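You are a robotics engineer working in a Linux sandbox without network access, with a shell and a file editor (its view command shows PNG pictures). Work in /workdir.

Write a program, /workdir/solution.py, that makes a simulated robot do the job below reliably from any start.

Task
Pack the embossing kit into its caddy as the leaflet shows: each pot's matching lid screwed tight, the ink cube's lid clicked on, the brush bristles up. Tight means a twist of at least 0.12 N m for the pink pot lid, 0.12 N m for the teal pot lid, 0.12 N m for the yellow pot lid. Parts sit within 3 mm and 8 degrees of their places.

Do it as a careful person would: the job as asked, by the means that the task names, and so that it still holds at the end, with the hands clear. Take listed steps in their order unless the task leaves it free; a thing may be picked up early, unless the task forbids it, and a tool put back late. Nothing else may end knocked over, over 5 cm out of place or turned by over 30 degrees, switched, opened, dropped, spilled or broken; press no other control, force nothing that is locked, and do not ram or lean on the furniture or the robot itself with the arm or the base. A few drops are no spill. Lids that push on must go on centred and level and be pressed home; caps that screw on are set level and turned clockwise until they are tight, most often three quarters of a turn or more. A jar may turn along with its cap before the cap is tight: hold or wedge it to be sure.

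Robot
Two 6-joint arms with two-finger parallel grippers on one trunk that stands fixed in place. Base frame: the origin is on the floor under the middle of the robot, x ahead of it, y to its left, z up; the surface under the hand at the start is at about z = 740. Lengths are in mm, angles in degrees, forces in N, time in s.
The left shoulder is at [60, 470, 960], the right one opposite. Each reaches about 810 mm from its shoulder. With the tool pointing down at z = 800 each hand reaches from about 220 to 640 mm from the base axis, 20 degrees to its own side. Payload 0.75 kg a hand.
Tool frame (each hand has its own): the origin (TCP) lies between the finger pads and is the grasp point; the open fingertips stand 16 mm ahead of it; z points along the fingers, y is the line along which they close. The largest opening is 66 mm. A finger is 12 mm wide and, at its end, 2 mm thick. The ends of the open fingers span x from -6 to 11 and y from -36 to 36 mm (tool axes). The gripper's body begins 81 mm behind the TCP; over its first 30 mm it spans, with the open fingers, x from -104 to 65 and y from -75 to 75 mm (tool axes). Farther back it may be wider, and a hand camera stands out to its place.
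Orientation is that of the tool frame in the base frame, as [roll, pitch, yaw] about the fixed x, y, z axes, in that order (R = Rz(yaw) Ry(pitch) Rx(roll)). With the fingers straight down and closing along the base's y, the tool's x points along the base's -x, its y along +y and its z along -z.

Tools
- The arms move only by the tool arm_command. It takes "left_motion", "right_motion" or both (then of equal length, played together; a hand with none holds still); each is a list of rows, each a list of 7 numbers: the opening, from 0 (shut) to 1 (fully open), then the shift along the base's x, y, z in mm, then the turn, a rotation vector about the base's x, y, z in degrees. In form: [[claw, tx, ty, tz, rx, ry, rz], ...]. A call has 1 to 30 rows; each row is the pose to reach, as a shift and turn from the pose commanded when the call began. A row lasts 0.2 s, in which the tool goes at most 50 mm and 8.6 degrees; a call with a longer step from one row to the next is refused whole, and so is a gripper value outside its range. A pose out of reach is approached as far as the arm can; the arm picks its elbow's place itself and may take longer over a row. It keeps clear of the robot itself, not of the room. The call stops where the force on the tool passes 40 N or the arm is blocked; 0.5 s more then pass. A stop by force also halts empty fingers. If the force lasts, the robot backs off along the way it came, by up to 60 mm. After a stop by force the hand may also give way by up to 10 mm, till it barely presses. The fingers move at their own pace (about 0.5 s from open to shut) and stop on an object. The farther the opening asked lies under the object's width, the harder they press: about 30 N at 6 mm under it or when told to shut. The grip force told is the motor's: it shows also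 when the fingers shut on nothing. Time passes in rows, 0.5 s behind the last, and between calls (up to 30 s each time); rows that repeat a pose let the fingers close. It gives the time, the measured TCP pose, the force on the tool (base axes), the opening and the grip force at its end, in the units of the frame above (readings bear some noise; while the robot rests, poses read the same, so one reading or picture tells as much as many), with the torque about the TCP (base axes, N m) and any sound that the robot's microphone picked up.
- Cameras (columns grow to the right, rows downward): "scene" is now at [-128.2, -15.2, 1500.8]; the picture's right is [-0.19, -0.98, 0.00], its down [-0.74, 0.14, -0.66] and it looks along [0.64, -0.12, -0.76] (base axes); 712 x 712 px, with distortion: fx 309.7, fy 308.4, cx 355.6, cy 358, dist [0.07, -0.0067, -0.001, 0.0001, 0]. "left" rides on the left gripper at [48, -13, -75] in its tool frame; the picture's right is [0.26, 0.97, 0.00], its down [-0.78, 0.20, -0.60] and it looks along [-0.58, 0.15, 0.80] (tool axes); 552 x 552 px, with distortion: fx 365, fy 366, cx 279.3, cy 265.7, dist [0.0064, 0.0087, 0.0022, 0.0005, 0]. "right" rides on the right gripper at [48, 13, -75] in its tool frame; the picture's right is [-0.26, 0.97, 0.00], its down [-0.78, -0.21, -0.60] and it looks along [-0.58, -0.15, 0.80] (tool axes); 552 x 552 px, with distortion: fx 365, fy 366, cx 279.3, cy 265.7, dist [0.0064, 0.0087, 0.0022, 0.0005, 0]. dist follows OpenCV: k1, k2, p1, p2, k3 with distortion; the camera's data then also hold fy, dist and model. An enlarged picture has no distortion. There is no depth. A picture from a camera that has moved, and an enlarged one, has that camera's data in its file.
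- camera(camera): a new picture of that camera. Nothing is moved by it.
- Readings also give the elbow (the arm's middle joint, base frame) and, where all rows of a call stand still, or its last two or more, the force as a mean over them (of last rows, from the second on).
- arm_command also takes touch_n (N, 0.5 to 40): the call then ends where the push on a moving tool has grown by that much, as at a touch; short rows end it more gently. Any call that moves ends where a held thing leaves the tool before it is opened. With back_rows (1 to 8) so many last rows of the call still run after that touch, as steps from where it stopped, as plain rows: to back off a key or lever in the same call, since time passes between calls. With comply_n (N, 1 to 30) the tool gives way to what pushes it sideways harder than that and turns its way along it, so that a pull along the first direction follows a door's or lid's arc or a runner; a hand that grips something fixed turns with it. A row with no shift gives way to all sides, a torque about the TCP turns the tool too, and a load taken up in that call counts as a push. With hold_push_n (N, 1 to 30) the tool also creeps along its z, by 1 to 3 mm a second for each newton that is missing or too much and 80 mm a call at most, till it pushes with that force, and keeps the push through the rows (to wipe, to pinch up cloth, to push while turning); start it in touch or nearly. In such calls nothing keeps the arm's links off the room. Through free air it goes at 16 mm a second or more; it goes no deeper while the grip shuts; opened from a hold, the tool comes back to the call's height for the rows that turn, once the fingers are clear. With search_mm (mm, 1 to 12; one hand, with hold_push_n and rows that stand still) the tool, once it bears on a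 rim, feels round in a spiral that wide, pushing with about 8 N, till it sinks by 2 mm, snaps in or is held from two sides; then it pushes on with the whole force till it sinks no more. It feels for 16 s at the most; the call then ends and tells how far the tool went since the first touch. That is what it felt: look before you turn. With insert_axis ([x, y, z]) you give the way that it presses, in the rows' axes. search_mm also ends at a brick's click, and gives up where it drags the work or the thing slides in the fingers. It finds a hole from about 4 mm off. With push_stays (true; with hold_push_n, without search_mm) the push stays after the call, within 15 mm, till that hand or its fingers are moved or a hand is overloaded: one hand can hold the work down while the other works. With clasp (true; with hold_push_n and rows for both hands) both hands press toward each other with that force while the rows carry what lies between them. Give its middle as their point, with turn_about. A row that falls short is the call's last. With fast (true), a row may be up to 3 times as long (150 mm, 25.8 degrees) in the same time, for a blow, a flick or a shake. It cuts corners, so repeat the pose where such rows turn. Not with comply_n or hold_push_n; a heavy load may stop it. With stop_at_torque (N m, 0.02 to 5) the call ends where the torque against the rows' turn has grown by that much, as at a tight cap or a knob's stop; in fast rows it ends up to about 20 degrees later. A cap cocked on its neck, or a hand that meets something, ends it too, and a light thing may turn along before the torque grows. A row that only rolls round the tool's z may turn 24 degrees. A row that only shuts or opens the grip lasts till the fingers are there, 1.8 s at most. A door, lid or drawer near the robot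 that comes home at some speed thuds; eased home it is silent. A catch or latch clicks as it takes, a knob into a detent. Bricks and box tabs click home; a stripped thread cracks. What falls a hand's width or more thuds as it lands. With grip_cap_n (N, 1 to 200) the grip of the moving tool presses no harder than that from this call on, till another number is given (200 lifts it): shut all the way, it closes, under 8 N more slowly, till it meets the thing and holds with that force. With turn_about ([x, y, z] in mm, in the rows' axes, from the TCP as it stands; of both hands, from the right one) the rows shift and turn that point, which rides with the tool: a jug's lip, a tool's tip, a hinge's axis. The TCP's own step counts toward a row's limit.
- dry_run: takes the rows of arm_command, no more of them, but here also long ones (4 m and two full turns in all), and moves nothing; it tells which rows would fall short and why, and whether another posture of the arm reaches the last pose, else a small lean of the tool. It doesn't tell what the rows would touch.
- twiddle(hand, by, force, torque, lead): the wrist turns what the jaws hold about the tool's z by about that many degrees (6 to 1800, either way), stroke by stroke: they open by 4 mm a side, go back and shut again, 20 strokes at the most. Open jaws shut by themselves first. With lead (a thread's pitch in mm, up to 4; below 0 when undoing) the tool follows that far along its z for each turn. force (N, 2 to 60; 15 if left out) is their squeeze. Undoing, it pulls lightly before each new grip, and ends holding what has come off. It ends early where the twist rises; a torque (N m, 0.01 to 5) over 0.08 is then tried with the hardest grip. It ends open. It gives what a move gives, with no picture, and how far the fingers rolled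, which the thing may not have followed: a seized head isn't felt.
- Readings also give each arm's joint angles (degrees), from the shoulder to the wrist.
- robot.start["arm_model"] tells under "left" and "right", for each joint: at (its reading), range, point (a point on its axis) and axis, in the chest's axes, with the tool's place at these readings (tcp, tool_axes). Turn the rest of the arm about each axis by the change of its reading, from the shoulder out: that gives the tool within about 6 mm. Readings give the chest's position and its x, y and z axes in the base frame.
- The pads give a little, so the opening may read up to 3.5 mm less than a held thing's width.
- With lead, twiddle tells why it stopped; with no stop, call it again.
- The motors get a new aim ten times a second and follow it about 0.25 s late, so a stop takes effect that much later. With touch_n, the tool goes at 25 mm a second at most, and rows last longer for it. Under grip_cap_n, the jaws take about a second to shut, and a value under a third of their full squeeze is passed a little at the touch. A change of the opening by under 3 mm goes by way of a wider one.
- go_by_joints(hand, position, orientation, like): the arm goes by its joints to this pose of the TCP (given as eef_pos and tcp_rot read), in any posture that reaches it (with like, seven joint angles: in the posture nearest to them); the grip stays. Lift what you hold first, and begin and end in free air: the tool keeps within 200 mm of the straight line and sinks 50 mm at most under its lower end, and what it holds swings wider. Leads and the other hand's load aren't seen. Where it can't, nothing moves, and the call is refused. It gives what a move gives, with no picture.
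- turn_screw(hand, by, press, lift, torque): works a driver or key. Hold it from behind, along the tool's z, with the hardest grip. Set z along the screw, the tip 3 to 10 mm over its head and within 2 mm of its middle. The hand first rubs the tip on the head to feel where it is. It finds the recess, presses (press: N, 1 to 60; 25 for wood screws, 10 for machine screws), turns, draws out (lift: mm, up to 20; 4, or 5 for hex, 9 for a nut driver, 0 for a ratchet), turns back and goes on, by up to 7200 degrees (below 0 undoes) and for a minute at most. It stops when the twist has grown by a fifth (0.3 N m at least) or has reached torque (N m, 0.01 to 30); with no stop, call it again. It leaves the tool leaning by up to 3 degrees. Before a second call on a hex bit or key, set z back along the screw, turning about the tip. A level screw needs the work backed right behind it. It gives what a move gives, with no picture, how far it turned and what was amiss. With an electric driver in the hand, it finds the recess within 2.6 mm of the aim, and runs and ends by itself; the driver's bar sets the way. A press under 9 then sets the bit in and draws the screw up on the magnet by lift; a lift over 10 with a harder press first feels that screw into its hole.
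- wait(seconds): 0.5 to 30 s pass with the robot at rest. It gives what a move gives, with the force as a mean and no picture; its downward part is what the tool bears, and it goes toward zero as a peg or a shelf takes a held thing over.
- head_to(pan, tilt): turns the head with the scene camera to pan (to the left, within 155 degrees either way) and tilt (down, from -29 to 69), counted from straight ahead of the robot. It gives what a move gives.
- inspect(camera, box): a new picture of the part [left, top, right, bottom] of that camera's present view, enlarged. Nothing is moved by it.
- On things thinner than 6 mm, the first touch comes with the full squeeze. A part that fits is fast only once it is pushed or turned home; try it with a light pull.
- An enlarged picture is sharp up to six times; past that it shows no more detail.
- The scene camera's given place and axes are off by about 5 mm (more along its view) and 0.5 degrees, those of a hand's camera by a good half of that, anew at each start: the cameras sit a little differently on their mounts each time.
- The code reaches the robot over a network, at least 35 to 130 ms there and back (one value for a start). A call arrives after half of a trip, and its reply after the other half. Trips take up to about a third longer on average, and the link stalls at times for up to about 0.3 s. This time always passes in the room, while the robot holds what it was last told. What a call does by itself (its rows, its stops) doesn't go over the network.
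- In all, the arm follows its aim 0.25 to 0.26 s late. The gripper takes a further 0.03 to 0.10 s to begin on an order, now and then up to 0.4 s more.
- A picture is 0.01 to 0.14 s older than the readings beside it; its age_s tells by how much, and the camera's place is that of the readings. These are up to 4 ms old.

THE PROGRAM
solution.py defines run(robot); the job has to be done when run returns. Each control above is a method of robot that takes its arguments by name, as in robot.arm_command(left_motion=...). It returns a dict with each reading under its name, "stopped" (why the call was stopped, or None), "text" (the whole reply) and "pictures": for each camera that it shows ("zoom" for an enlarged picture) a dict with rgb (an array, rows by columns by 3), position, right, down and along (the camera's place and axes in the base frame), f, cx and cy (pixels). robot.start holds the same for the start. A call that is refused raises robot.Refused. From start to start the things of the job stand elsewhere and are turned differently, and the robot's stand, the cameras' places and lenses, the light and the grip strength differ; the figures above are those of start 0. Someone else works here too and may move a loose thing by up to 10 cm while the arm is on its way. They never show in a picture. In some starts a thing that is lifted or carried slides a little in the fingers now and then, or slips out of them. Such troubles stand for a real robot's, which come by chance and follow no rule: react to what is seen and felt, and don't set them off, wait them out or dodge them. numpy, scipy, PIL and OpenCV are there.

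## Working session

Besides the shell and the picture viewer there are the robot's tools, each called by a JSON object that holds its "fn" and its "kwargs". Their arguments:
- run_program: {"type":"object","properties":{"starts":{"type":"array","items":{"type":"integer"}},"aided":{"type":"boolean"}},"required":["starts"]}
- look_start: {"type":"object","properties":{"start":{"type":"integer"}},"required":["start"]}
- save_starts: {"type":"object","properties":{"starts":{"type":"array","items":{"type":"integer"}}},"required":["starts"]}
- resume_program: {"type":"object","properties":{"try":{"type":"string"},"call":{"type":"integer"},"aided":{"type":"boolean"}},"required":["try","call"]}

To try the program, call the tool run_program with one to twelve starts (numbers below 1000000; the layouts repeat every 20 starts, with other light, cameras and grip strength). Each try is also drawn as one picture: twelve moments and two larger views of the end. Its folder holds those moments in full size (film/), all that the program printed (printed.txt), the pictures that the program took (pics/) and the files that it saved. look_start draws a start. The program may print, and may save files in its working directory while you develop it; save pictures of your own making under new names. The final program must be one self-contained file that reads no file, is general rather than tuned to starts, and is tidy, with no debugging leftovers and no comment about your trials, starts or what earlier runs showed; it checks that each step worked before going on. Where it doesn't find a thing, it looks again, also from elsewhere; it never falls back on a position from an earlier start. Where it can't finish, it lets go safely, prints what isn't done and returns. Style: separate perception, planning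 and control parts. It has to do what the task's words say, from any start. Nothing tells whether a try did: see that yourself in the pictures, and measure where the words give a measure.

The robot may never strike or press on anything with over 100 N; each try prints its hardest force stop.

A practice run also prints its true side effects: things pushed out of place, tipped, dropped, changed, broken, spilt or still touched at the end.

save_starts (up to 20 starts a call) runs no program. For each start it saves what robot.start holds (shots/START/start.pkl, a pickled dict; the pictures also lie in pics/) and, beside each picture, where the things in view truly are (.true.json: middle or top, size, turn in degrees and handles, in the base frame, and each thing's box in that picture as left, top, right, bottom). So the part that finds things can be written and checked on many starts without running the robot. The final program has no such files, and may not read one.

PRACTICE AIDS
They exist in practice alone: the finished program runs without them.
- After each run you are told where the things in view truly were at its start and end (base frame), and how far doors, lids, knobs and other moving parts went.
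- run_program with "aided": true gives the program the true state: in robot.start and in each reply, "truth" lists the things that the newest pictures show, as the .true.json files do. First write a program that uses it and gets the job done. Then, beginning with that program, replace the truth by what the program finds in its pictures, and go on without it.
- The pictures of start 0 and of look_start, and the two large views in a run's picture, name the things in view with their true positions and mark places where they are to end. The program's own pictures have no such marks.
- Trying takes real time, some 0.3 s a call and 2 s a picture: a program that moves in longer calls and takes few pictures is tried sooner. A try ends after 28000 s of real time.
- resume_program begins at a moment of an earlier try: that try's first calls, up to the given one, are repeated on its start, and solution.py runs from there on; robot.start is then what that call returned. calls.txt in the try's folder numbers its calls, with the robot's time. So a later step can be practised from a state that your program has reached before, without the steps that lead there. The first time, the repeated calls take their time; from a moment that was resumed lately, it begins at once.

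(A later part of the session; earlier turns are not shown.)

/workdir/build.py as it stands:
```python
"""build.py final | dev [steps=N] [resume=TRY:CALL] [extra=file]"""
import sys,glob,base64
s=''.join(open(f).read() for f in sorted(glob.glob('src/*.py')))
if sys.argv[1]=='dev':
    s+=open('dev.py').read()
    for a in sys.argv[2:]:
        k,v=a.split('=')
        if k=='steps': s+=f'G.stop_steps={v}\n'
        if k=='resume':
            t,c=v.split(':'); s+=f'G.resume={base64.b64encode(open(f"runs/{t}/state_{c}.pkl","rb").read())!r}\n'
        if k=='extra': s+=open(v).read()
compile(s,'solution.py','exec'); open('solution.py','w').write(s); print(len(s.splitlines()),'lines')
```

{"fn": "run_program", "kwargs": {"starts": [100,101,102,103,104,105,106,107,108,109,110,111]}}

```text
start 100: the program ran to its end; ended at 1214 s after 693 calls; force stops 0; side effects: none; picture: runs/058_start100/film.png
truly, at the start (base frame, mm): kit caddy middle [472.0, -134.0, 760.0], turned 99.0 degrees; pink powder pot middle [307.0, 110.0, 773.0], turned -56.0 degrees; teal powder pot middle [303.0, -217.0, 773.0], turned -38.0 degrees; yellow powder pot middle [448.0, 270.0, 760.0], turned 178.0 degrees; mini ink cube middle [299.0, -58.0, 763.0], turned -96.0 degrees; dusting brush middle [419.0, -449.0, 803.0], turned 90.0 degrees; pink pot lid middle [359.0, -332.0, 755.0], turned 106.0 degrees; teal pot lid middle [488.0, -438.0, 755.0], turned 179.0 degrees; yellow pot lid middle [495.0, 22.0, 755.0], turned -12.0 degrees; ink cube lid middle [341.0, -436.0, 755.0], turned 53.0 degrees; embossing kit project board middle [404.0, -134.0, 744.0], turned -90.0 degrees; brush stand middle [419.0, -449.0, 760.0], turned -90.0 degrees; embossing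 kit leaflet middle [704.0, -85.0, 873.0], turned -85.0 degrees
truly, at the end (base frame, mm): kit caddy middle [470.0, -136.0, 760.0], turned 99.0 degrees; pink powder pot middle [450.0, -211.0, 780.0], turned 119.0 degrees; teal powder pot middle [440.0, -142.0, 780.0], turned -147.0 degrees; yellow powder pot middle [429.0, -73.0, 780.0], turned -178.0 degrees; mini ink cube middle [508.0, -168.0, 770.0], turned -171.0 degrees; dusting brush middle [492.0, -62.0, 805.0], turned 38.0 degrees; pink pot lid middle [450.0, -211.0, 801.0], turned -70.0 degrees; teal pot lid middle [440.0, -142.0, 801.0], turned 54.0 degrees; yellow pot lid middle [429.0, -73.0, 801.0], turned 161.0 degrees; ink cube lid middle [508.0, -168.0, 784.0], turned 9.0 degrees; brush stand middle [417.0, -449.0, 760.0], turned -90.0 degrees
Setback: the ink cube lid is not where it was
The kit is packed.

start 101: the program ran to its end; ended at 1318 s after 725 calls; force stops 0; side effects: none; picture: runs/058_start101/film.png
truly, at the start (base frame, mm): kit caddy middle [459.0, 54.0, 760.0], turned 4.0 degrees; pink powder pot middle [584.0, 243.0, 773.0], turned -89.0 degrees; teal powder pot middle [371.0, 289.0, 773.0], turned -95.0 degrees; yellow powder pot middle [512.0, 383.0, 760.0], turned 1.0 degrees; mini ink cube middle [398.0, 224.0, 763.0], turned 40.0 degrees; dusting brush middle [470.0, -340.0, 803.0], turned 90.0 degrees; pink pot lid middle [472.0, -91.0, 755.0], turned 0.0 degrees; teal pot lid middle [366.0, -206.0, 755.0], turned 89.0 degrees; yellow pot lid middle [501.0, -241.0, 755.0], turned 62.0 degrees; ink cube lid middle [534.0, -328.0, 755.0], turned 155.0 degrees; embossing kit project board middle [455.0, -25.0, 744.0], turned -90.0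 degrees; brush stand middle [470.0, -340.0, 760.0], turned -90.0 degrees
truly, at the end (base frame, mm): kit caddy middle [462.0, 56.0, 760.0], turned 3.0 degrees; pink powder pot middle [390.0, 84.0, 780.0], turned 140.0 degrees; teal powder pot middle [460.0, 87.0, 780.0], turned 149.0 degrees; yellow powder pot middle [530.0, 91.0, 780.0], turned 67.0 degrees; mini ink cube middle [428.0, 21.0, 770.0], turned 3.0 degrees; dusting brush middle [534.0, 27.0, 805.0], turned -169.0 degrees; pink pot lid middle [390.0, 84.0, 801.0], turned -117.0 degrees; teal pot lid middle [460.0, 87.0, 801.0], turned -10.0 degrees; yellow pot lid middle [530.0, 91.0, 801.0], turned -70.0 degrees; ink cube lid middle [428.0, 21.0, 784.0], turned 94.0 degrees; brush stand middle [469.0, -340.0, 760.0], turned -90.0 degrees
Setback: the yellow pot is not where it was
Setback: the pink lid is not where it was
The kit is packed.

start 102: the program ran to its end; ended at 1228 s after 727 calls; force stops 0; side effects: none; picture: runs/058_start102/film.png
truly, at the start (base frame, mm): kit caddy middle [483.0, -167.0, 760.0], turned 81.0 degrees; pink powder pot middle [276.0, -46.0, 773.0], turned -147.0 degrees; teal powder pot middle [457.0, 7.0, 773.0], turned -83.0 degrees; yellow powder pot middle [532.0, 113.0, 773.0], turned -118.0 degrees; mini ink cube middle [422.0, 119.0, 763.0], turned -54.0 degrees; dusting brush middle [420.0, -490.0, 803.0], turned 90.0 degrees; pink pot lid middle [503.0, -464.0, 755.0], turned -14.0 degrees; teal pot lid middle [310.0, -156.0, 755.0], turned -25.0 degrees; yellow pot lid middle [299.0, -291.0, 755.0], turned -78.0 degrees; ink cube lid middle [288.0, -471.0, 755.0], turned 103.0 degrees; embossing kit project board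 middle [405.0, -175.0, 744.0], turned -90.0 degrees; brush stand middle [420.0, -490.0, 760.0], turned -90.0 degrees; embossing kit leaflet middle [711.0, -164.0, 873.0], turned -82.0 degrees; teal t-shirt middle [609.0, -678.0, 776.0], its own corners (two of the hem, then the upper outer ends) [[605.0, -599.0, 745.0], [613.0, -671.0, 745.0], [511.0, -727.0, 745.0], [686.0, -623.0, 745.0]], the middle of its top edge [586.0, -762.0, 749.0], 20% lying open; shirt basket middle [600.0, -675.0, 765.0], turned -180.0 degrees
truly, at the end (base frame, mm): kit caddy middle [481.0, -166.0, 760.0], turned 82.0 degrees; pink powder pot middle [439.0, -232.0, 780.0], turned 78.0 degrees; teal powder pot middle [450.0, -162.0, 780.0], turned 114.0 degrees; yellow powder pot middle [460.0, -93.0, 780.0], turned 168.0 degrees; mini ink cube middle [508.0, -207.0, 770.0], turned -98.0 degrees; dusting brush middle [523.0, -102.0, 805.0], turned 45.0 degrees; pink pot lid middle [439.0, -232.0, 801.0], turned -163.0 degrees; teal pot lid middle [450.0, -162.0, 801.0], turned 144.0 degrees; yellow pot lid middle [460.0, -93.0, 801.0], turned 13.0 degrees; ink cube lid middle [508.0, -207.0, 784.0], turned 82.0 degrees; brush stand middle [419.0, -490.0, 760.0], turned -90.0 degrees; embossing kit project board middle [404.0, -175.0, 744.0], turned -90.0 degrees
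Setback: the ink cube lid is not where it was
The kit is packed.

start 103: the program ran to its end; ended at 2048 s after 1227 calls; force stops 0; side effects: none; picture: runs/058_start103/film.png
truly, at the start (base frame, mm): kit caddy middle [463.0, 40.0, 760.0], turned 92.0 degrees; pink powder pot middle [421.0, 282.0, 773.0], turned 116.0 degrees; teal powder pot middle [613.0, 256.0, 768.0], turned 171.0 degrees; yellow powder pot middle [525.0, 392.0, 764.0], turned 125.0 degrees; mini ink cube middle [328.0, 83.0, 763.0], turned -83.0 degrees; dusting brush middle [472.0, -319.0, 803.0], turned 91.0 degrees; pink pot lid middle [581.0, -110.0, 755.0], turned 73.0 degrees; teal pot lid middle [423.0, -413.0, 746.0], turned 50.0 degrees; yellow pot lid middle [360.0, -260.0, 755.0], turned 91.0 degrees; ink cube lid middle [581.0, -223.0, 755.0], turned -106.0 degrees; embossing kit project board middle [451.0, -4.0, 744.0], turned -89.0 degrees; brush stand middle [472.0, -319.0, 760.0], turned -89.0 degrees
truly, at the end (base frame, mm): kit caddy middle [457.0, 43.0, 760.0], turned 90.0 degrees; pink powder pot middle [425.0, -27.0, 780.0], turned -95.0 degrees; teal powder pot middle [425.0, 43.0, 780.0], turned 83.0 degrees; yellow powder pot middle [425.0, 113.0, 780.0], turned -31.0 degrees; mini ink cube middle [490.0, 8.0, 770.0], turned -180.0 degrees; dusting brush middle [481.0, -319.0, 803.0], turned -1.0 degrees; pink pot lid middle [425.0, -27.0, 801.0], turned -115.0 degrees; teal pot lid middle [425.0, 43.0, 801.0], turned 177.0 degrees; yellow pot lid middle [425.0, 113.0, 801.0], turned 166.0 degrees; ink cube lid middle [490.0, 8.0, 784.0], turned -180.0 degrees; brush stand middle [481.0, -320.0, 760.0], turned -88.0 degrees
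Setback: the yellow pot is not where it was
Setback: the hand has no room at the brush
Setback: the hand has no room at the brush
Setback: the hand has no room at the brush
Setback: the hand has no room at the brush
Setback: the brush does not go in
Setback: the hand has no room at the brush
Setback: the hand has no room at the brush
Setback: the hand has no room at the brush
Setback: the hand has no room at the brush
Setback: the hand has no room at the brush
Setback: the hand has no room at the brush
Setback: the hand has no room at the brush
Setback: the hand has no room at the brush
Setback: the hand has no room at the brush
Setback: the hand has no room at the brush
Not done: brush.

start 104: the program ran to its end; ended at 1292 s after 749 calls; force stops 0; side effects: none; picture: runs/058_start104/film.png
truly, at the start (base frame, mm): kit caddy middle [389.0, 7.0, 760.0], turned -18.0 degrees; pink powder pot middle [346.0, 259.0, 773.0], turned 163.0 degrees; teal powder pot middle [358.0, 142.0, 773.0], turned 0.0 degrees; yellow powder pot middle [467.0, 197.0, 773.0], turned -110.0 degrees; mini ink cube middle [554.0, -46.0, 763.0], turned 76.0 degrees; dusting brush middle [464.0, -339.0, 803.0], turned 92.0 degrees; pink pot lid middle [551.0, 33.0, 755.0], turned -102.0 degrees; teal pot lid middle [574.0, -119.0, 755.0], turned -108.0 degrees; yellow pot lid middle [369.0, -167.0, 755.0], turned 82.0 degrees; ink cube lid middle [331.0, -293.0, 755.0], turned -100.0 degrees; brush stand middle [464.0, -339.0, 760.0], turned -88.0 degrees; embossing kit project board middle [436.0, -25.0, 744.0], turned -88.0 degrees; embossing kit leaflet middle [744.0, -95.0, 873.0], turned -87.0 degrees
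truly, at the end (base frame, mm): kit caddy middle [390.0, 6.0, 760.0], turned -18.0 degrees; pink powder pot middle [333.0, 56.0, 780.0], turned 57.0 degrees; teal powder pot middle [400.0, 34.0, 780.0], turned -101.0 degrees; yellow powder pot middle [465.0, 13.0, 780.0], turned 129.0 degrees; mini ink cube middle [346.0, -15.0, 770.0], turned -18.0 degrees; dusting brush middle [445.0, -48.0, 805.0], turned 160.0 degrees; pink pot lid middle [333.0, 56.0, 801.0], turned -157.0 degrees; teal pot lid middle [400.0, 34.0, 801.0], turned 88.0 degrees; yellow pot lid middle [465.0, 13.0, 801.0], turned -27.0 degrees; ink cube lid middle [346.0, -15.0, 784.0], turned -19.0 degrees; brush stand middle [464.0, -339.0, 760.0], turned -88.0 degrees
The kit is packed.

start 105: the program ran to its end; ended at 1195 s after 674 calls; force stops 0; side effects: none; picture: runs/058_start105/film.png
truly, at the start (base frame, mm): kit caddy middle [413.0, -88.0, 760.0], turned -34.0 degrees; pink powder pot middle [415.0, 210.0, 773.0], turned 125.0 degrees; teal powder pot middle [397.0, 69.0, 773.0], turned 107.0 degrees; yellow powder pot middle [289.0, 164.0, 773.0], turned -66.0 degrees; mini ink cube middle [510.0, 206.0, 763.0], turned 116.0 degrees; dusting brush middle [420.0, -390.0, 803.0], turned 90.0 degrees; pink pot lid middle [465.0, -240.0, 755.0], turned 90.0 degrees; teal pot lid middle [337.0, -388.0, 755.0], turned 180.0 degrees; yellow pot lid middle [274.0, -304.0, 755.0], turned 133.0 degrees; ink cube lid middle [366.0, -455.0, 751.0], turned 103.0 degrees; brush stand middle [420.0, -390.0, 760.0], turned -90.0 degrees; embossing kit project board middle [405.0, -75.0, 744.0], turned -90.0 degrees; embossing kit leaflet middle [711.0,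 -31.0, 873.0], turned -92.0 degrees
truly, at the end (base frame, mm): kit caddy middle [409.0, -91.0, 760.0], turned -35.0 degrees; pink powder pot middle [369.0, -24.0, 780.0], turned 70.0 degrees; teal powder pot middle [427.0, -66.0, 780.0], turned -55.0 degrees; yellow powder pot middle [485.0, -106.0, 780.0], turned 107.0 degrees; mini ink cube middle [361.0, -97.0, 770.0], turned 55.0 degrees; dusting brush middle [448.0, -158.0, 805.0], turned -120.0 degrees; pink pot lid middle [369.0, -24.0, 801.0], turned -65.0 degrees; teal pot lid middle [427.0, -66.0, 801.0], turned -76.0 degrees; yellow pot lid middle [485.0, -106.0, 801.0], turned -159.0 degrees; ink cube lid middle [361.0, -97.0, 784.0], turned -125.0 degrees; brush stand middle [418.0, -391.0, 760.0], turned -90.0 degrees; teal t-shirt middle [610.0, -578.0, 776.0], its own corners (two of the hem, then the upper outer ends) [[605.0, -498.0, 745.0], [613.0, -571.0, 745.0], [511.0, -627.0, 745.0], [686.0, -523.0, 745.0]], the middle of its top edge [586.0, -662.0, 749.0], 20% lying open; shirt basket middle [600.0, -574.0, 765.0], turned -180.0 degrees
The kit is packed.

start 106: the program ran to its end; ended at 1329 s after 773 calls; force stops 0; side effects: none; picture: runs/058_start106/film.png
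truly, at the start (base frame, mm): kit caddy middle [532.0, -91.0, 760.0], turned 106.0 degrees; pink powder pot middle [496.0, 233.0, 773.0], turned -97.0 degrees; teal powder pot middle [394.0, -41.0, 773.0], turned -9.0 degrees; yellow powder pot middle [622.0, 186.0, 773.0], turned -110.0 degrees; mini ink cube middle [509.0, 160.0, 763.0], turned -107.0 degrees; dusting brush middle [488.0, -436.0, 803.0], turned 88.0 degrees; pink pot lid middle [524.0, -354.0, 755.0], turned -118.0 degrees; teal pot lid middle [405.0, -462.0, 755.0], turned -41.0 degrees; yellow pot lid middle [580.0, -438.0, 755.0], turned -155.0 degrees; ink cube lid middle [381.0, -269.0, 755.0], turned -168.0 degrees; embossing kit project board middle [485.0, -121.0, 744.0], turned -92.0 degrees; brush stand middle [488.0, -436.0, 760.0], turned -92.0 degrees
truly, at the end (base frame, mm): kit caddy middle [530.0, -84.0, 760.0], turned 108.0 degrees; pink powder pot middle [521.0, -161.0, 780.0], turned 96.0 degrees; teal powder pot middle [500.0, -94.0, 780.0], turned -113.0 degrees; yellow powder pot middle [479.0, -28.0, 780.0], turned 126.0 degrees; mini ink cube middle [572.0, -109.0, 770.0], turned -162.0 degrees; dusting brush middle [539.0, -8.0, 805.0], turned -158.0 degrees; pink pot lid middle [521.0, -161.0, 801.0], turned 63.0 degrees; teal pot lid middle [500.0, -94.0, 801.0], turned -84.0 degrees; yellow pot lid middle [479.0, -28.0, 801.0], turned 71.0 degrees; ink cube lid middle [572.0, -109.0, 784.0], turned -72.0 degrees; brush stand middle [487.0, -436.0, 760.0], turned -92.0 degrees
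The kit is packed.

start 107: the program ran to its end; ended at 1167 s after 671 calls; force stops 0; side effects: none; picture: runs/058_start107/film.png
truly, at the start (base frame, mm): kit caddy middle [441.0, -21.0, 760.0], turned 153.0 degrees; pink powder pot middle [577.0, 166.0, 773.0], turned 43.0 degrees; teal powder pot middle [322.0, 183.0, 773.0], turned 145.0 degrees; yellow powder pot middle [432.0, 280.0, 773.0], turned 70.0 degrees; mini ink cube middle [619.0, 253.0, 760.0], turned -85.0 degrees; dusting brush middle [470.0, -340.0, 803.0], turned 90.0 degrees; pink pot lid middle [471.0, -269.0, 755.0], turned 163.0 degrees; teal pot lid middle [400.0, -225.0, 755.0], turned -142.0 degrees; yellow pot lid middle [587.0, -226.0, 755.0], turned -100.0 degrees; ink cube lid middle [459.0, -414.0, 746.0], turned 150.0 degrees; embossing kit project board middle [455.0, -25.0, 744.0], turned -90.0 degrees; brush stand middle [470.0, -340.0, 760.0], turned -90.0 degrees
truly, at the end (base frame, mm): kit caddy middle [439.0, -20.0, 760.0], turned 153.0 degrees; pink powder pot middle [487.0, -80.0, 780.0], turned -17.0 degrees; teal powder pot middle [425.0, -48.0, 780.0], turned -28.0 degrees; yellow powder pot middle [362.0, -16.0, 780.0], turned -58.0 degrees; mini ink cube middle [485.0, -7.0, 770.0], turned -117.0 degrees; dusting brush middle [392.0, 41.0, 805.0], turned -166.0 degrees; pink pot lid middle [487.0, -80.0, 801.0], turned 48.0 degrees; teal pot lid middle [425.0, -48.0, 801.0], turned 62.0 degrees; yellow pot lid middle [362.0, -16.0, 801.0], turned 126.0 degrees; ink cube lid middle [485.0, -7.0, 784.0], turned 153.0 degrees; brush stand middle [469.0, -340.0, 760.0], turned -90.0 degrees
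Setback: the yellow pot is not where it was
The kit is packed.

start 108: the program ran to its end; ended at 1463 s after 908 calls; force stops 0; side effects: none; picture: runs/058_start108/film.png
truly, at the start (base frame, mm): kit caddy middle [501.0, -55.0, 760.0], turned -90.0 degrees; pink powder pot middle [344.0, -38.0, 773.0], turned -126.0 degrees; teal powder pot middle [403.0, 277.0, 773.0], turned 107.0 degrees; yellow powder pot middle [558.0, 274.0, 773.0], turned 51.0 degrees; mini ink cube middle [451.0, 210.0, 763.0], turned 37.0 degrees; dusting brush middle [484.0, -369.0, 803.0], turned 90.0 degrees; pink pot lid middle [501.0, -199.0, 755.0], turned 0.0 degrees; teal pot lid middle [478.0, -287.0, 755.0], turned -179.0 degrees; yellow pot lid middle [405.0, -245.0, 755.0], turned -159.0 degrees; ink cube lid middle [581.0, -366.0, 755.0], turned 154.0 degrees; embossing kit project board middle [469.0, -54.0, 744.0], turned -90.0 degrees; brush stand middle [484.0, -369.0, 760.0], turned -90.0 degrees
truly, at the end (base frame, mm): kit caddy middle [494.0, -56.0, 760.0], turned -92.0 degrees; pink powder pot middle [527.0, 13.0, 780.0], turned 136.0 degrees; teal powder pot middle [525.0, -57.0, 780.0], turned 63.0 degrees; yellow powder pot middle [523.0, -127.0, 780.0], turned -121.0 degrees; mini ink cube middle [462.0, -19.0, 770.0], turned 178.0 degrees; dusting brush middle [459.0, -125.0, 805.0], turned 148.0 degrees; pink pot lid middle [527.0, 13.0, 801.0], turned 126.0 degrees; teal pot lid middle [525.0, -57.0, 801.0], turned 91.0 degrees; yellow pot lid middle [523.0, -127.0, 801.0], turned 12.0 degrees; ink cube lid middle [462.0, -19.0, 784.0], turned -92.0 degrees; brush stand middle [482.0, -370.0, 760.0], turned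 -90.0 degrees
Setback: the right hand does not get to its place
The kit is packed.

start 109: the program ran to its end; ended at 1179 s after 676 calls; force stops 0; side effects: none; picture: runs/058_start109/film.png
truly, at the start (base frame, mm): kit caddy middle [437.0, -25.0, 760.0], turned -90.0 degrees; pink powder pot middle [511.0, 384.0, 760.0], turned 178.0 degrees; teal powder pot middle [434.0, 306.0, 773.0], turned -12.0 degrees; yellow powder pot middle [543.0, 239.0, 773.0], turned 176.0 degrees; mini ink cube middle [337.0, 240.0, 763.0], turned 159.0 degrees; dusting brush middle [420.0, -340.0, 803.0], turned 90.0 degrees; pink pot lid middle [282.0, -432.0, 746.0], turned -177.0 degrees; teal pot lid middle [313.0, -102.0, 755.0], turned 58.0 degrees; yellow pot lid middle [513.0, -276.0, 755.0], turned 35.0 degrees; ink cube lid middle [287.0, -232.0, 755.0], turned -71.0 degrees; brush stand middle [420.0, -340.0, 760.0], turned -90.0 degrees; embossing kit project board middle [405.0, -25.0, 744.0], turned -90.0 degrees; embossing kit leaflet middle [703.0, -20.0, 873.0], turned -95.0 degrees; teal t-shirt middle [609.0, -528.0, 776.0], its own corners (two of the hem, then the upper outer ends) [[605.0, -449.0, 745.0], [613.0, -521.0, 745.0], [511.0, -577.0, 745.0], [686.0, -473.0, 745.0]], the middle of its top edge [586.0, -612.0, 749.0], 20% lying open; shirt basket middle [600.0, -525.0, 765.0], turned -180.0 degrees
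truly, at the end (base frame, mm): kit caddy middle [435.0, -24.0, 760.0], turned -90.0 degrees; pink powder pot middle [466.0, 46.0, 780.0], turned -35.0 degrees; teal powder pot middle [466.0, -25.0, 780.0], turned -38.0 degrees; yellow powder pot middle [465.0, -95.0, 780.0], turned 109.0 degrees; mini ink cube middle [403.0, 13.0, 770.0], turned 90.0 degrees; dusting brush middle [401.0, -94.0, 805.0], turned 88.0 degrees; pink pot lid middle [466.0, 46.0, 801.0], turned -174.0 degrees; teal pot lid middle [466.0, -25.0, 801.0], turned 159.0 degrees; yellow pot lid middle [465.0, -95.0, 801.0], turned -121.0 degrees; ink cube lid middle [403.0, 13.0, 784.0], turned 90.0 degrees; brush stand middle [419.0, -340.0, 760.0], turned -90.0 degrees; teal t-shirt middle [609.0, -528.0, 776.0], its own corners (two of the hem, then the upper outer ends) [[605.0, -449.0, 745.0], [613.0, -521.0, 745.0], [511.0, -577.0, 745.0], [686.0, -473.0, 745.0]], the middle of its top edge [586.0, -612.0, 749.0], 20% lying open; shirt basket middle [600.0, -525.0, 765.0], turned -180.0 degrees
Setback: the teal pot is not where it was
The kit is packed.

start 110: the program ran to its end; ended at 1439 s after 882 calls; force stops 0; side effects: none; picture: runs/058_start110/film.png
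truly, at the start (base frame, mm): kit caddy middle [488.0, 63.0, 760.0], turned -110.0 degrees; pink powder pot middle [311.0, 185.0, 773.0], turned 157.0 degrees; teal powder pot middle [540.0, 349.0, 769.0], turned -69.0 degrees; yellow powder pot middle [508.0, 246.0, 773.0], turned -163.0 degrees; mini ink cube middle [417.0, 294.0, 763.0], turned 16.0 degrees; dusting brush middle [431.0, -338.0, 803.0], turned 87.0 degrees; pink pot lid middle [579.0, -309.0, 752.0], turned 132.0 degrees; teal pot lid middle [319.0, -13.0, 755.0], turned -51.0 degrees; yellow pot lid middle [323.0, -184.0, 755.0], turned -21.0 degrees; ink cube lid middle [309.0, -102.0, 755.0], turned -59.0 degrees; embossing kit project board middle [432.0, -23.0, 744.0], turned -93.0 degrees; brush stand middle [431.0, -338.0, 760.0], turned -93.0 degrees; embossing kit leaflet middle [732.0, -128.0, 873.0], turned -91.0 degrees
truly, at the end (base frame, mm): kit caddy middle [483.0, 64.0, 760.0], turned -111.0 degrees; pink powder pot middle [537.0, 117.0, 780.0], turned 8.0 degrees; teal powder pot middle [511.0, 52.0, 780.0], turned 132.0 degrees; yellow powder pot middle [487.0, -13.0, 780.0], turned 58.0 degrees; mini ink cube middle [465.0, 108.0, 770.0], turned -21.0 degrees; dusting brush middle [427.0, 10.0, 805.0], turned -169.0 degrees; pink pot lid middle [537.0, 117.0, 801.0], turned 15.0 degrees; teal pot lid middle [511.0, 52.0, 801.0], turned 131.0 degrees; yellow pot lid middle [487.0, -13.0, 801.0], turned -81.0 degrees; ink cube lid middle [465.0, 108.0, 784.0], turned -21.0 degrees; brush stand middle [431.0, -338.0, 760.0], turned -93.0 degrees
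The kit is packed.

start 111: the program ran to its end; ended at 1585 s after 935 calls; force stops 0; side effects: none; picture: runs/058_start111/film.png
truly, at the start (base frame, mm): kit caddy middle [512.0, 22.0, 760.0], turned -90.0 degrees; pink powder pot middle [368.0, 97.0, 773.0], turned 22.0 degrees; teal powder pot middle [485.0, 169.0, 773.0], turned -90.0 degrees; yellow powder pot middle [494.0, 311.0, 773.0], turned -112.0 degrees; mini ink cube middle [402.0, 280.0, 763.0], turned 141.0 degrees; dusting brush middle [497.0, -293.0, 803.0], turned 90.0 degrees; pink pot lid middle [350.0, -92.0, 755.0], turned -33.0 degrees; teal pot lid middle [382.0, 24.0, 755.0], turned 134.0 degrees; yellow pot lid middle [413.0, -299.0, 755.0], turned 120.0 degrees; ink cube lid middle [619.0, -169.0, 755.0], turned -176.0 degrees; embossing kit project board middle [480.0, 22.0, 744.0], turned -90.0 degrees; brush stand middle [497.0, -293.0, 760.0], turned -90.0 degrees
truly, at the end (base frame, mm): kit caddy middle [508.0, 22.0, 760.0], turned -89.0 degrees; pink powder pot middle [537.0, 92.0, 780.0], turned -49.0 degrees; teal powder pot middle [539.0, 22.0, 780.0], turned -174.0 degrees; yellow powder pot middle [540.0, -48.0, 780.0], turned -145.0 degrees; mini ink cube middle [473.0, 58.0, 770.0], turned 91.0 degrees; dusting brush middle [476.0, -49.0, 805.0], turned 163.0 degrees; pink pot lid middle [537.0, 92.0, 801.0], turned 167.0 degrees; teal pot lid middle [539.0, 22.0, 801.0], turned -8.0 degrees; yellow pot lid middle [540.0, -48.0, 801.0], turned 59.0 degrees; ink cube lid middle [473.0, 58.0, 784.0], turned -179.0 degrees; brush stand middle [493.0, -295.0, 760.0], turned -89.0 degrees
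The kit is packed.
```

```bash
cd /workdir && cp solution.py old/final_058.py && python build.py dev && cat dev.py && cat sm.sh lg.sh && W=200 ./lg.sh 057_start81 630 725 | head -120
```

```text
2097 lines


# ======== development harness (not part of the final program)
import pickle, time as _time, traceback, base64
np.set_printoptions(precision=2,suppress=True,linewidth=220)
TN={'caddy':'kit caddy','board':'embossing kit project board','leaflet':'embossing kit leaflet','basket':'shirt basket','brush stand':'brush stand','brush':'dusting brush','ink cube':'mini ink cube','ink cube lid':'ink cube lid'}
for _c in POWDERS: TN[_c+' pot']=_c+' powder pot'; TN[_c+' lid']=_c+' pot lid'
class G: FITS=None; rec=None; depth=0; LOG=None; job=None; save=True; hook=None; stop_steps=None; resume=None
def log(*a): print(f'[{G.rec.n:4d} {G.rec.clock:6.1f}]'+'  '*G.depth,*a,file=G.LOG,flush=True)
class Rec:
    def __init__(s,robot):
        s.r=robot; s.start=robot.start; s.Refused=robot.Refused; s.n=0; s.truth={}; s.f=open('rec.pkl','wb') if G.save else None; s.clock=0; G.rec=s; s.note('start',{},robot.start)
    def note(s,name,kw,r):
        for t in r.get('truth',[]): s.truth[t['name']]=t
        s.clock=r.get('clock',s.clock)
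        if s.f:
            d=dict(r); d['pictures']={k:dict(p,rgb=None) for k,p in r.get('pictures',{}).items()}
            pickle.dump((name,kw,d),s.f); s.f.flush()
        extra=[l for l in r['text'].split('\n') if not l.startswith(('stops so','clock','left_','right_','chest','head','left joints','right joints'))]
        if name not in('camera','inspect','start') and extra: log('>>',extra)
    def __getattr__(s,name):
        def call(**kw):
            s.n+=1
            try: r=getattr(s.r,name)(**kw)
            except s.Refused as e:
                if s.f: pickle.dump((name,kw,{'refused':str(e),'pictures':{}}),s.f)
                raise
            s.note(name,kw,r); return r
        return call
def tru(thing):
    t=G.rec.truth.get(TN.get(thing.name))
    return t and (np.array(t['centre']),t['yaw'],t['tilt'])
def in_caddy(thing):
    t,c=tru(thing),tru(G.job.world.caddy)
    if not t or not c: return None
    return turn(-Z*c[1])@(t[0]-c[0])
def err(thing,frame=None):
    frame=thing.frame if frame is None else frame
    if frame is None: return 'None'
    t=tru(thing); s=f'at {frame[:3,3].round(1)} lean {lean(frame):.1f}'
    if not t: return s
    if thing is G.job.world.caddy or G.job.world.caddy.frame is None: return s+f' yaw {np.degrees(np.arctan2(frame[1,0],frame[0,0])):.1f} TRUE {t}'
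    return s+f' ERR {(apply(inverse(G.job.world.caddy.frame),frame[:3,3])-in_caddy(thing)).round(1)} tilt {t[2]}'
def show(v):
    if isinstance(v,Thing): return v.name
    if isinstance(v,Hold): return f'Hold({v.part.name},{v.reach.model.side},pitch {np.degrees(np.arctan2(v.grasp[2,0],-v.grasp[2,2])):.0f},cost {v.cost:.1f})'
    if isinstance(v,Stroke): return f'Stroke({v.reach.model.side} pitch {np.degrees(np.arctan2(v.tools[-1][2,0],-v.tools[-1][2,2])):.0f} angle {STRIDE*(len(v.tools)-1)})'
    if isinstance(v,Hand): return v.arm.side
    if isinstance(v,np.ndarray): return f'<{v[:3,3].round(1)} lean {lean(v):.0f}>' if v.shape==(4,4) else str(v.round(2)) if v.size<8 else f'array{v.shape}'
    if isinstance(v,float): return f'{v:.3f}'
    if isinstance(v,(tuple,list)): return '('+', '.join(map(show,v[:4]))+')'
    return str(v)[:40]
def trace(cls,name,after=None,quiet=False):
    f=getattr(cls,name)
    def g(self,*a,**k):
        if not quiet: log(name,getattr(self,'side',show(self) if isinstance(self,Hand) else ''),*map(show,a))
        G.depth+=1; t=_time.process_time()
        try: r=f(self,*a,**k)
        except Setback as e:
            if not hasattr(e,'told'): e.told=1; log('!!',name,e)
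            raise
        finally: G.depth-=1
        if after: log('  =',name,after(self,r,*a),f'({_time.process_time()-t:.1f}s)')
        if G.hook: G.hook(name,self,r,*a)
        return r
    setattr(cls,name,g)
def state(job):
    return dict(things={t.name:(t.frame,{k:v for k,v in vars(t).items() if k in('fastened','turned','heights')}) for t in job.world.things},head=(job.head.wide.frame,job.head.gain),
        hands=[(h.arm.model.errors,h.arm.command,h.arm.opening,h.arm.anchored,h.camera.gains,h.calibrated,h.origin,h.load and (h.load.part.name,h.load.grasp)) for h in job.hands],
        replies=[dict(h.arm.reply,pictures={}) for h in job.hands],
        start={k:({c:dict(p,rgb=p['rgb'].shape) for c,p in v.items()} if k=='pictures' else v) for k,v in job.robot.start.items()})
def restore(robot,st):
    now=robot.start
    robot.start=dict(st['start'],pictures={c:dict(p,rgb=np.full(p['rgb'],100,'u1')) for c,p in st['start']['pictures'].items()})
    job=Job(robot); named={t.name:t for t in job.world.things}
    for n,(f,d) in st['things'].items(): named[n].frame=f; vars(named[n]).update(d); 'loose' in d and vars(named[n]).update(fastened=bool(named[n].under) and not d['loose'])
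    for p in job.world.parts:
        if isinstance(p.heights,dict): p.heights=[*p.heights.values()]
    job.head.wide.frame,job.head.gain=st['head']
    for h,s in zip(job.hands,st['hands']):
        h.arm.model.errors,h.arm.command,h.arm.opening,h.arm.anchored,h.camera.gains,h.calibrated,h.origin,l=s; h.arm.reply=now
        h.load=l and Hold(named[l[0]],h.reach,l[1])
    for h,r in zip(job.hands,st.get('replies',[])): h.arm.reply=r
    return job
def instrument():
    global fit_thing
    ft=fit_thing
    def fit_thing(*a,**k):
        G.fit=ft(*a,**k); G.fits.append(G.fit); del G.fits[:-12]; return G.fit
    G.fits=[]
    fq=lambda f:f'sup {f.support:.2f} like {f.likeness:.2f} shown {f.shown:.2f} doubt {f.doubt:.2f}'
    for n in('carry','carry_on','fasten','hunt'): trace(Job,n)
    for n in('calibrate','aim','pick','put','hover','click_on','run_down','tighten','put_back'): trace(Hand,n)
    trace(Hand,'go',lambda s,r,q:f'{s.arm.side} q {q.round(0)} miss {(s.arm.joints-q).round(2)}',True)
    trace(Hand,'come_down',lambda s,r,g,*a:f'miss {step_between(g,s.arm.tool).round(1)}',True)
    trace(Arm,'grip',lambda s,r,o:f'gap {s.gap} force {s.reading("gripper_force")}',True)
    trace(Hand,'let_go',lambda s,r,p:f'true {tru(p)} in caddy {in_caddy(p)}'+(f' rel {(tru(p.under)[1]-tru(p)[1])%360} turned {p.turned}' if p.under and tru(p) else ''),True)
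    trace(Arm,'twist',lambda s,r,*a:f'{r}',True)
    trace(Arm,'home_in',lambda s,r,g,p,t:f'miss {(apply(s.tool,p)-apply(g,p)).round(2)}',True)
    trace(Arm,'lower',lambda s,r,g,p,*a:f'{a} left {r:.1f} miss {(apply(s.tool,p)-apply(g,p)).round(2)} turn {step_between(g,s.tool)[3:].round(1)} F {s.reading("ft_force")}',True)
    trace(Arm,'press',lambda s,r,p,f,*a:f'{f:.1f} at {apply(s.tool,p).round(1)} F {s.reading("ft_force")} M {s.reading("moment")} q {s.joints.round(0)}',True)
    trace(HandCamera,'measure',lambda s,r,t,*a:f'{t.name} {fq(G.fit)} {err(t)}',True)
    trace(HandCamera,'grasp_on',lambda s,r,l:f'change {step_between(inverse(l.grasp),inverse(r)).round(1)} sup {[round(float(f.support),2) for f in G.fits[-7:]]} {err(l.part,s.tool@inverse(r))}',True)
    trace(HandCamera,'calibrate',lambda s,r:f'{r} {fq(G.fit)} errors {s.model.errors.round(1)} worst {np.abs(s.misses()).max() if s.sightings else 0:.1f}',True)
    trace(HeadCamera,'survey',lambda s,r:''.join(f'\n{"":20}{t.name:13} {"sits" if t in s.world.parts and s.world.sits(t) else "    "} {err(t)}' for t in [s.world.caddy,s.world.stand,*s.world.parts]),True)
    def keep(name):
        f=getattr(HandCamera,name)
        def g(self,*a):
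            if G.FITS: pickle.dump((name,G.rec.n,self.model.side,self.gap,getattr(a[0],'name',None),state(G.job),dict(G.rec.truth)),G.FITS); G.FITS.flush()
            return f(self,*a)
        setattr(HandCamera,name,g)
    keep('measure'); keep('grasp_on')
    step=Job.step
    def step2(self):
        if G.save: pickle.dump(state(self),open(f'state_{G.rec.n}.pkl','wb'))
        if G.stop_steps is not None:
            G.stop_steps-=1
            if G.stop_steps<0: return False
        if G.rec.n>1450: return False
        log('STEP'); return step(self)
    Job.step=step2
def run(robot):
    G.LOG=G.LOG or open('log.txt','w'); G.FITS=open('fits.pkl','wb'); instrument(); rec=Rec(robot)
    try:
        G.job=restore(rec,pickle.loads(base64.b64decode(G.resume))) if G.resume else Job(rec)
        G.job.run()
    except Exception:
        log(traceback.format_exc()); print(traceback.format_exc()[-700:])
    print('calls',rec.n,'clock',rec.clock,'cpu',round(_time.process_time()))
#!/bin/bash
# sm.sh try from to name: short log for one part
awk -v a=$2 -v b=$3 '/^\[/{n=substr($0,2,4)+0} n>=a&&n<=b' runs/$1/log.txt | grep -E "!!| aim | put |let_go|measure|^ {20}$4  |${5:-XXXX}" | sed -E 's/^\[ *([0-9]+) +[0-9.]+\] */\1 /; s/\([0-9]\.[0-9]s\)//; s/array//g; s/  +/ /g; s/\[ /[/g' | cut -c1-${W:-170}
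#!/bin/bash
# lg.sh try from to [extra exclude pattern]
awk -v a=$2 -v b=$3 '/^\[/{n=substr($0,2,4)+0} n>=a&&n<=b' runs/$1/log.txt | grep -v -E "= go |^ {20}|= survey|${4:-XXXX}" | sed -E 's/^\[ *([0-9]+) +[0-9.]+\] */\1 /; s/\(0\.[0-9]s\)//; s/array//g; s/  +/ /g; s/\[ /[/g' | cut -c1-${W:-200}
630 = grip gap 54.1 force 0.1 
631 = let_go true (([424., 24., 784.]), 94.0, 0) in caddy [-36.36 -32.54 24. ] rel 270.0 turned 0 
631 STEP
638 carry brush
638 aim right Hold(brush,right,pitch -30,cost 1.4) 3
640 = measure brush sup 0.62 like 0.56 shown 0.85 doubt 0.00 at [463.9 -344. 803. ] lean 1.0 ERR [1. 0.3 -0.1] tilt 0 
640 pick right Hold(brush,right,pitch -30,cost 1.4) <[462.7 -342.5 833.7] lean 151>
643 = home_in miss [-0.25 0.69 15.86] 
649 = lower () left -2.6 miss [-1.29 -0.6 -2.65] turn [-0.4 1.1 -0.1] F [-8.9 -5. 3.3] 
649 = come_down miss [-1.1 -0.5 -2.6 -0.4 1.1 -0.1] 
650 = grip gap 13.1 force 33.3 
652 = grasp_on change [-1.3 0. -0.4 0.6 -5.8 -0.4] sup [0.83, 0.68, 0.67, 0.67, 0.67, 0.68, 0.69] at [463.4 -344.6 824.6] lean 5.0 ERR [0.4 -1.3 0.5] tilt 1 
652 put right None
652 !! put the hand has no room at the brush
652 STEP
654 carry_on right
659 = grasp_on change [0.1 0. -0.1 0.1 0.2 -0.1] sup [0.86, 0.87, 0.85, 0.65, 0.66, 0.75, 0.74] at [463.7 -344.2 830.3] lean 5.0 ERR [0.7 -0.9 0.1] tilt 0 
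659 put right <[463.8 -344.2 802.9] lean 0>
659 hover right <[463.8 -344.2 802.9] lean 0> <[464.2 -344.5 830. ] lean 156> 25
662 = grasp_on change [0.6 0. 0.5 -0.6 3. 0.5] sup [0.91, 0.91, 0.91, 0.91, 0.91, 0.88, 0.79] at [464.8 -345.1 828.7] lean 3.1 ERR [0.7 -1.8 -0.4] tilt 5 
664 = grasp_on change [-0. -0. -0.3 -0. -0.4 0. ] sup [0.95, 0.85, 0.87, 0.89, 0.89, 0.81, 0.79] at [464.2 -343.5 830.8] lean 0.5 ERR [1.1 -1.2 -0.3] tilt 2 
667 = lower (20,) left 16.9 miss [-1.77 -0.63 16.86] turn [-0.1 0.6 0. ] F [-12.7 -2. 0.9] 
668 = home_in miss [-0.09 -0.23 17.04] 
674 = lower () left 0.7 miss [0.33 0.24 0.69] turn [0.1 0.8 -0.1] F [-9. -1.4 5.2] 
676 = grip gap 26.8 force 0.1 
677 = let_go true (([470., -340., 803.]), -116.0, 0) in caddy [-15.86 -398.87 43. ] 
677 STEP
683 carry brush
683 aim right Hold(brush,right,pitch -30,cost 1.4) 3
685 = measure brush sup 0.56 like 0.53 shown 0.84 doubt 0.03 at [464. -344.2 803. ] lean 1.0 ERR [1. 0.1 -0.2] tilt 0 
685 pick right Hold(brush,right,pitch -30,cost 1.4) <[462.8 -342.7 833.6] lean 151>
688 = home_in miss [-0.88 -0.66 18.78] 
694 = lower () left 0.6 miss [0.71 0.87 0.61] turn [-0.3 -0.1 0. ] F [-0.8 0.6 4.5] 
694 = come_down miss [0.7 0.9 0.6 -0.3 -0.1 0. ] 
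695 = grip gap 12.7 force 33.4 
697 = grasp_on change [-1.1 -0.1 0.1 0.6 -3.9 -0.5] sup [0.81, 0.77, 0.77, 0.77, 0.77, 0.77, 0.6] at [465.7 -343.9 824.3] lean 3.3 ERR [0.7 -0.5 0.1] tilt 2 
697 put right None
700 = grasp_on change [0.3 0.1 0.7 -0.4 2. 0.3] sup [0.89, 0.89, 0.89, 0.88, 0.88, 0.9, 0.74] at [504.7 2.6 842.3] lean 2.6 ERR [-0.1 0. -0.6] tilt 4 
700 = measure caddy sup 0.84 like 0.68 shown 0.24 doubt 0.00 at [451.2 54.2 759.8] lean 0.0 yaw 4.2 TRUE (([458., 59., 760.]), 4.0, 0) 
700 hover right <[523.5 26.4 805.3] lean 0> <[523.2 25.1 836.2] lean 154> 25
702 = grasp_on change [0. 0. -0.5 -0. -0.5 0. ] sup [0.9, 0.89, 0.84, 0.83, 0.83, 0.83, 0.68] at [522.6 25.4 829.1] lean 0.4 ERR [0.2 -0.1 -0.7] tilt 2 
703 = lower (20,) left 14.6 miss [-1.05 -1.17 14.57] turn [0.3 -0.2 0. ] F [10.5 11.3 8.1] 
709 = home_in miss [1.32 -0.12 14.63] 
715 = lower () left -0.3 miss [0.43 -0.09 -0.34] turn [0.4 -0.1 -0.2] F [-13.6 -14.4 1.6] 
717 = grip gap 26.9 force 0.0 
718 = let_go true (([530., 31., 805.]), -2.0, 0) in caddy [69.87 -32.95 45. ] 
718 STEP
725 put_back left
725 put_back right
```

{"fn": "run_program", "kwargs": {"starts": [103,108], "aided": true}}

```text
start 103: the program ran to its end; ended at 1248 s after 686 calls; force stops 0; side effects: none; picture: runs/059_start103/film.png
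truly, at the start (base frame, mm): kit caddy middle [463.0, 40.0, 760.0], turned 92.0 degrees; pink powder pot middle [421.0, 282.0, 773.0], turned 116.0 degrees; teal powder pot middle [613.0, 256.0, 768.0], turned 171.0 degrees; yellow powder pot middle [525.0, 392.0, 764.0], turned 125.0 degrees; mini ink cube middle [328.0, 83.0, 763.0], turned -83.0 degrees; dusting brush middle [472.0, -319.0, 803.0], turned 91.0 degrees; pink pot lid middle [581.0, -110.0, 755.0], turned 73.0 degrees; teal pot lid middle [423.0, -413.0, 746.0], turned 50.0 degrees; yellow pot lid middle [360.0, -260.0, 755.0], turned 91.0 degrees; ink cube lid middle [581.0, -223.0, 755.0], turned -106.0 degrees; embossing kit project board middle [451.0, -4.0, 744.0], turned -89.0 degrees; brush stand middle [472.0, -319.0, 760.0], turned -89.0 degrees
truly, at the end (base frame, mm): kit caddy middle [464.0, 44.0, 760.0], turned 91.0 degrees; pink powder pot middle [434.0, -27.0, 780.0], turned -92.0 degrees; teal powder pot middle [432.0, 43.0, 780.0], turned 89.0 degrees; yellow powder pot middle [430.0, 113.0, 780.0], turned -58.0 degrees; mini ink cube middle [498.0, 10.0, 770.0], turned -179.0 degrees; dusting brush middle [495.0, 115.0, 805.0], turned 50.0 degrees; pink pot lid middle [434.0, -27.0, 801.0], turned -104.0 degrees; teal pot lid middle [432.0, 43.0, 801.0], turned -179.0 degrees; yellow pot lid middle [430.0, 113.0, 801.0], turned 155.0 degrees; ink cube lid middle [498.0, 10.0, 784.0], turned -89.0 degrees; brush stand middle [471.0, -319.0, 760.0], turned -89.0 degrees
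Setback: the teal pot is not where it was
Setback: the brush does not go in
The kit is packed.
calls 686 clock 1247.2 cpu 64

start 108: the program ran to its end; ended at 1401 s after 863 calls; force stops 0; side effects: none; picture: runs/059_start108/film.png
truly, at the start (base frame, mm): kit caddy middle [501.0, -55.0, 760.0], turned -90.0 degrees; pink powder pot middle [344.0, -38.0, 773.0], turned -126.0 degrees; teal powder pot middle [403.0, 277.0, 773.0], turned 107.0 degrees; yellow powder pot middle [558.0, 274.0, 773.0], turned 51.0 degrees; mini ink cube middle [451.0, 210.0, 763.0], turned 37.0 degrees; dusting brush middle [484.0, -369.0, 803.0], turned 90.0 degrees; pink pot lid middle [501.0, -199.0, 755.0], turned 0.0 degrees; teal pot lid middle [478.0, -287.0, 755.0], turned -179.0 degrees; yellow pot lid middle [405.0, -245.0, 755.0], turned -159.0 degrees; ink cube lid middle [581.0, -366.0, 755.0], turned 154.0 degrees; embossing kit project board middle [469.0, -54.0, 744.0], turned -90.0 degrees; brush stand middle [484.0, -369.0, 760.0], turned -90.0 degrees
truly, at the end (base frame, mm): kit caddy middle [499.0, -55.0, 760.0], turned -91.0 degrees; pink powder pot middle [531.0, 15.0, 780.0], turned -169.0 degrees; teal powder pot middle [530.0, -56.0, 780.0], turned 65.0 degrees; yellow powder pot middle [528.0, -126.0, 780.0], turned -116.0 degrees; mini ink cube middle [467.0, -17.0, 770.0], turned 179.0 degrees; dusting brush middle [464.0, -124.0, 805.0], turned 135.0 degrees; pink pot lid middle [531.0, 15.0, 801.0], turned 120.0 degrees; teal pot lid middle [530.0, -56.0, 801.0], turned 63.0 degrees; yellow pot lid middle [528.0, -126.0, 801.0], turned 112.0 degrees; ink cube lid middle [467.0, -17.0, 784.0], turned -91.0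 degrees; brush stand middle [482.0, -369.0, 760.0], turned -90.0 degrees
The kit is packed.
calls 863 clock 1400.5 cpu 66
```

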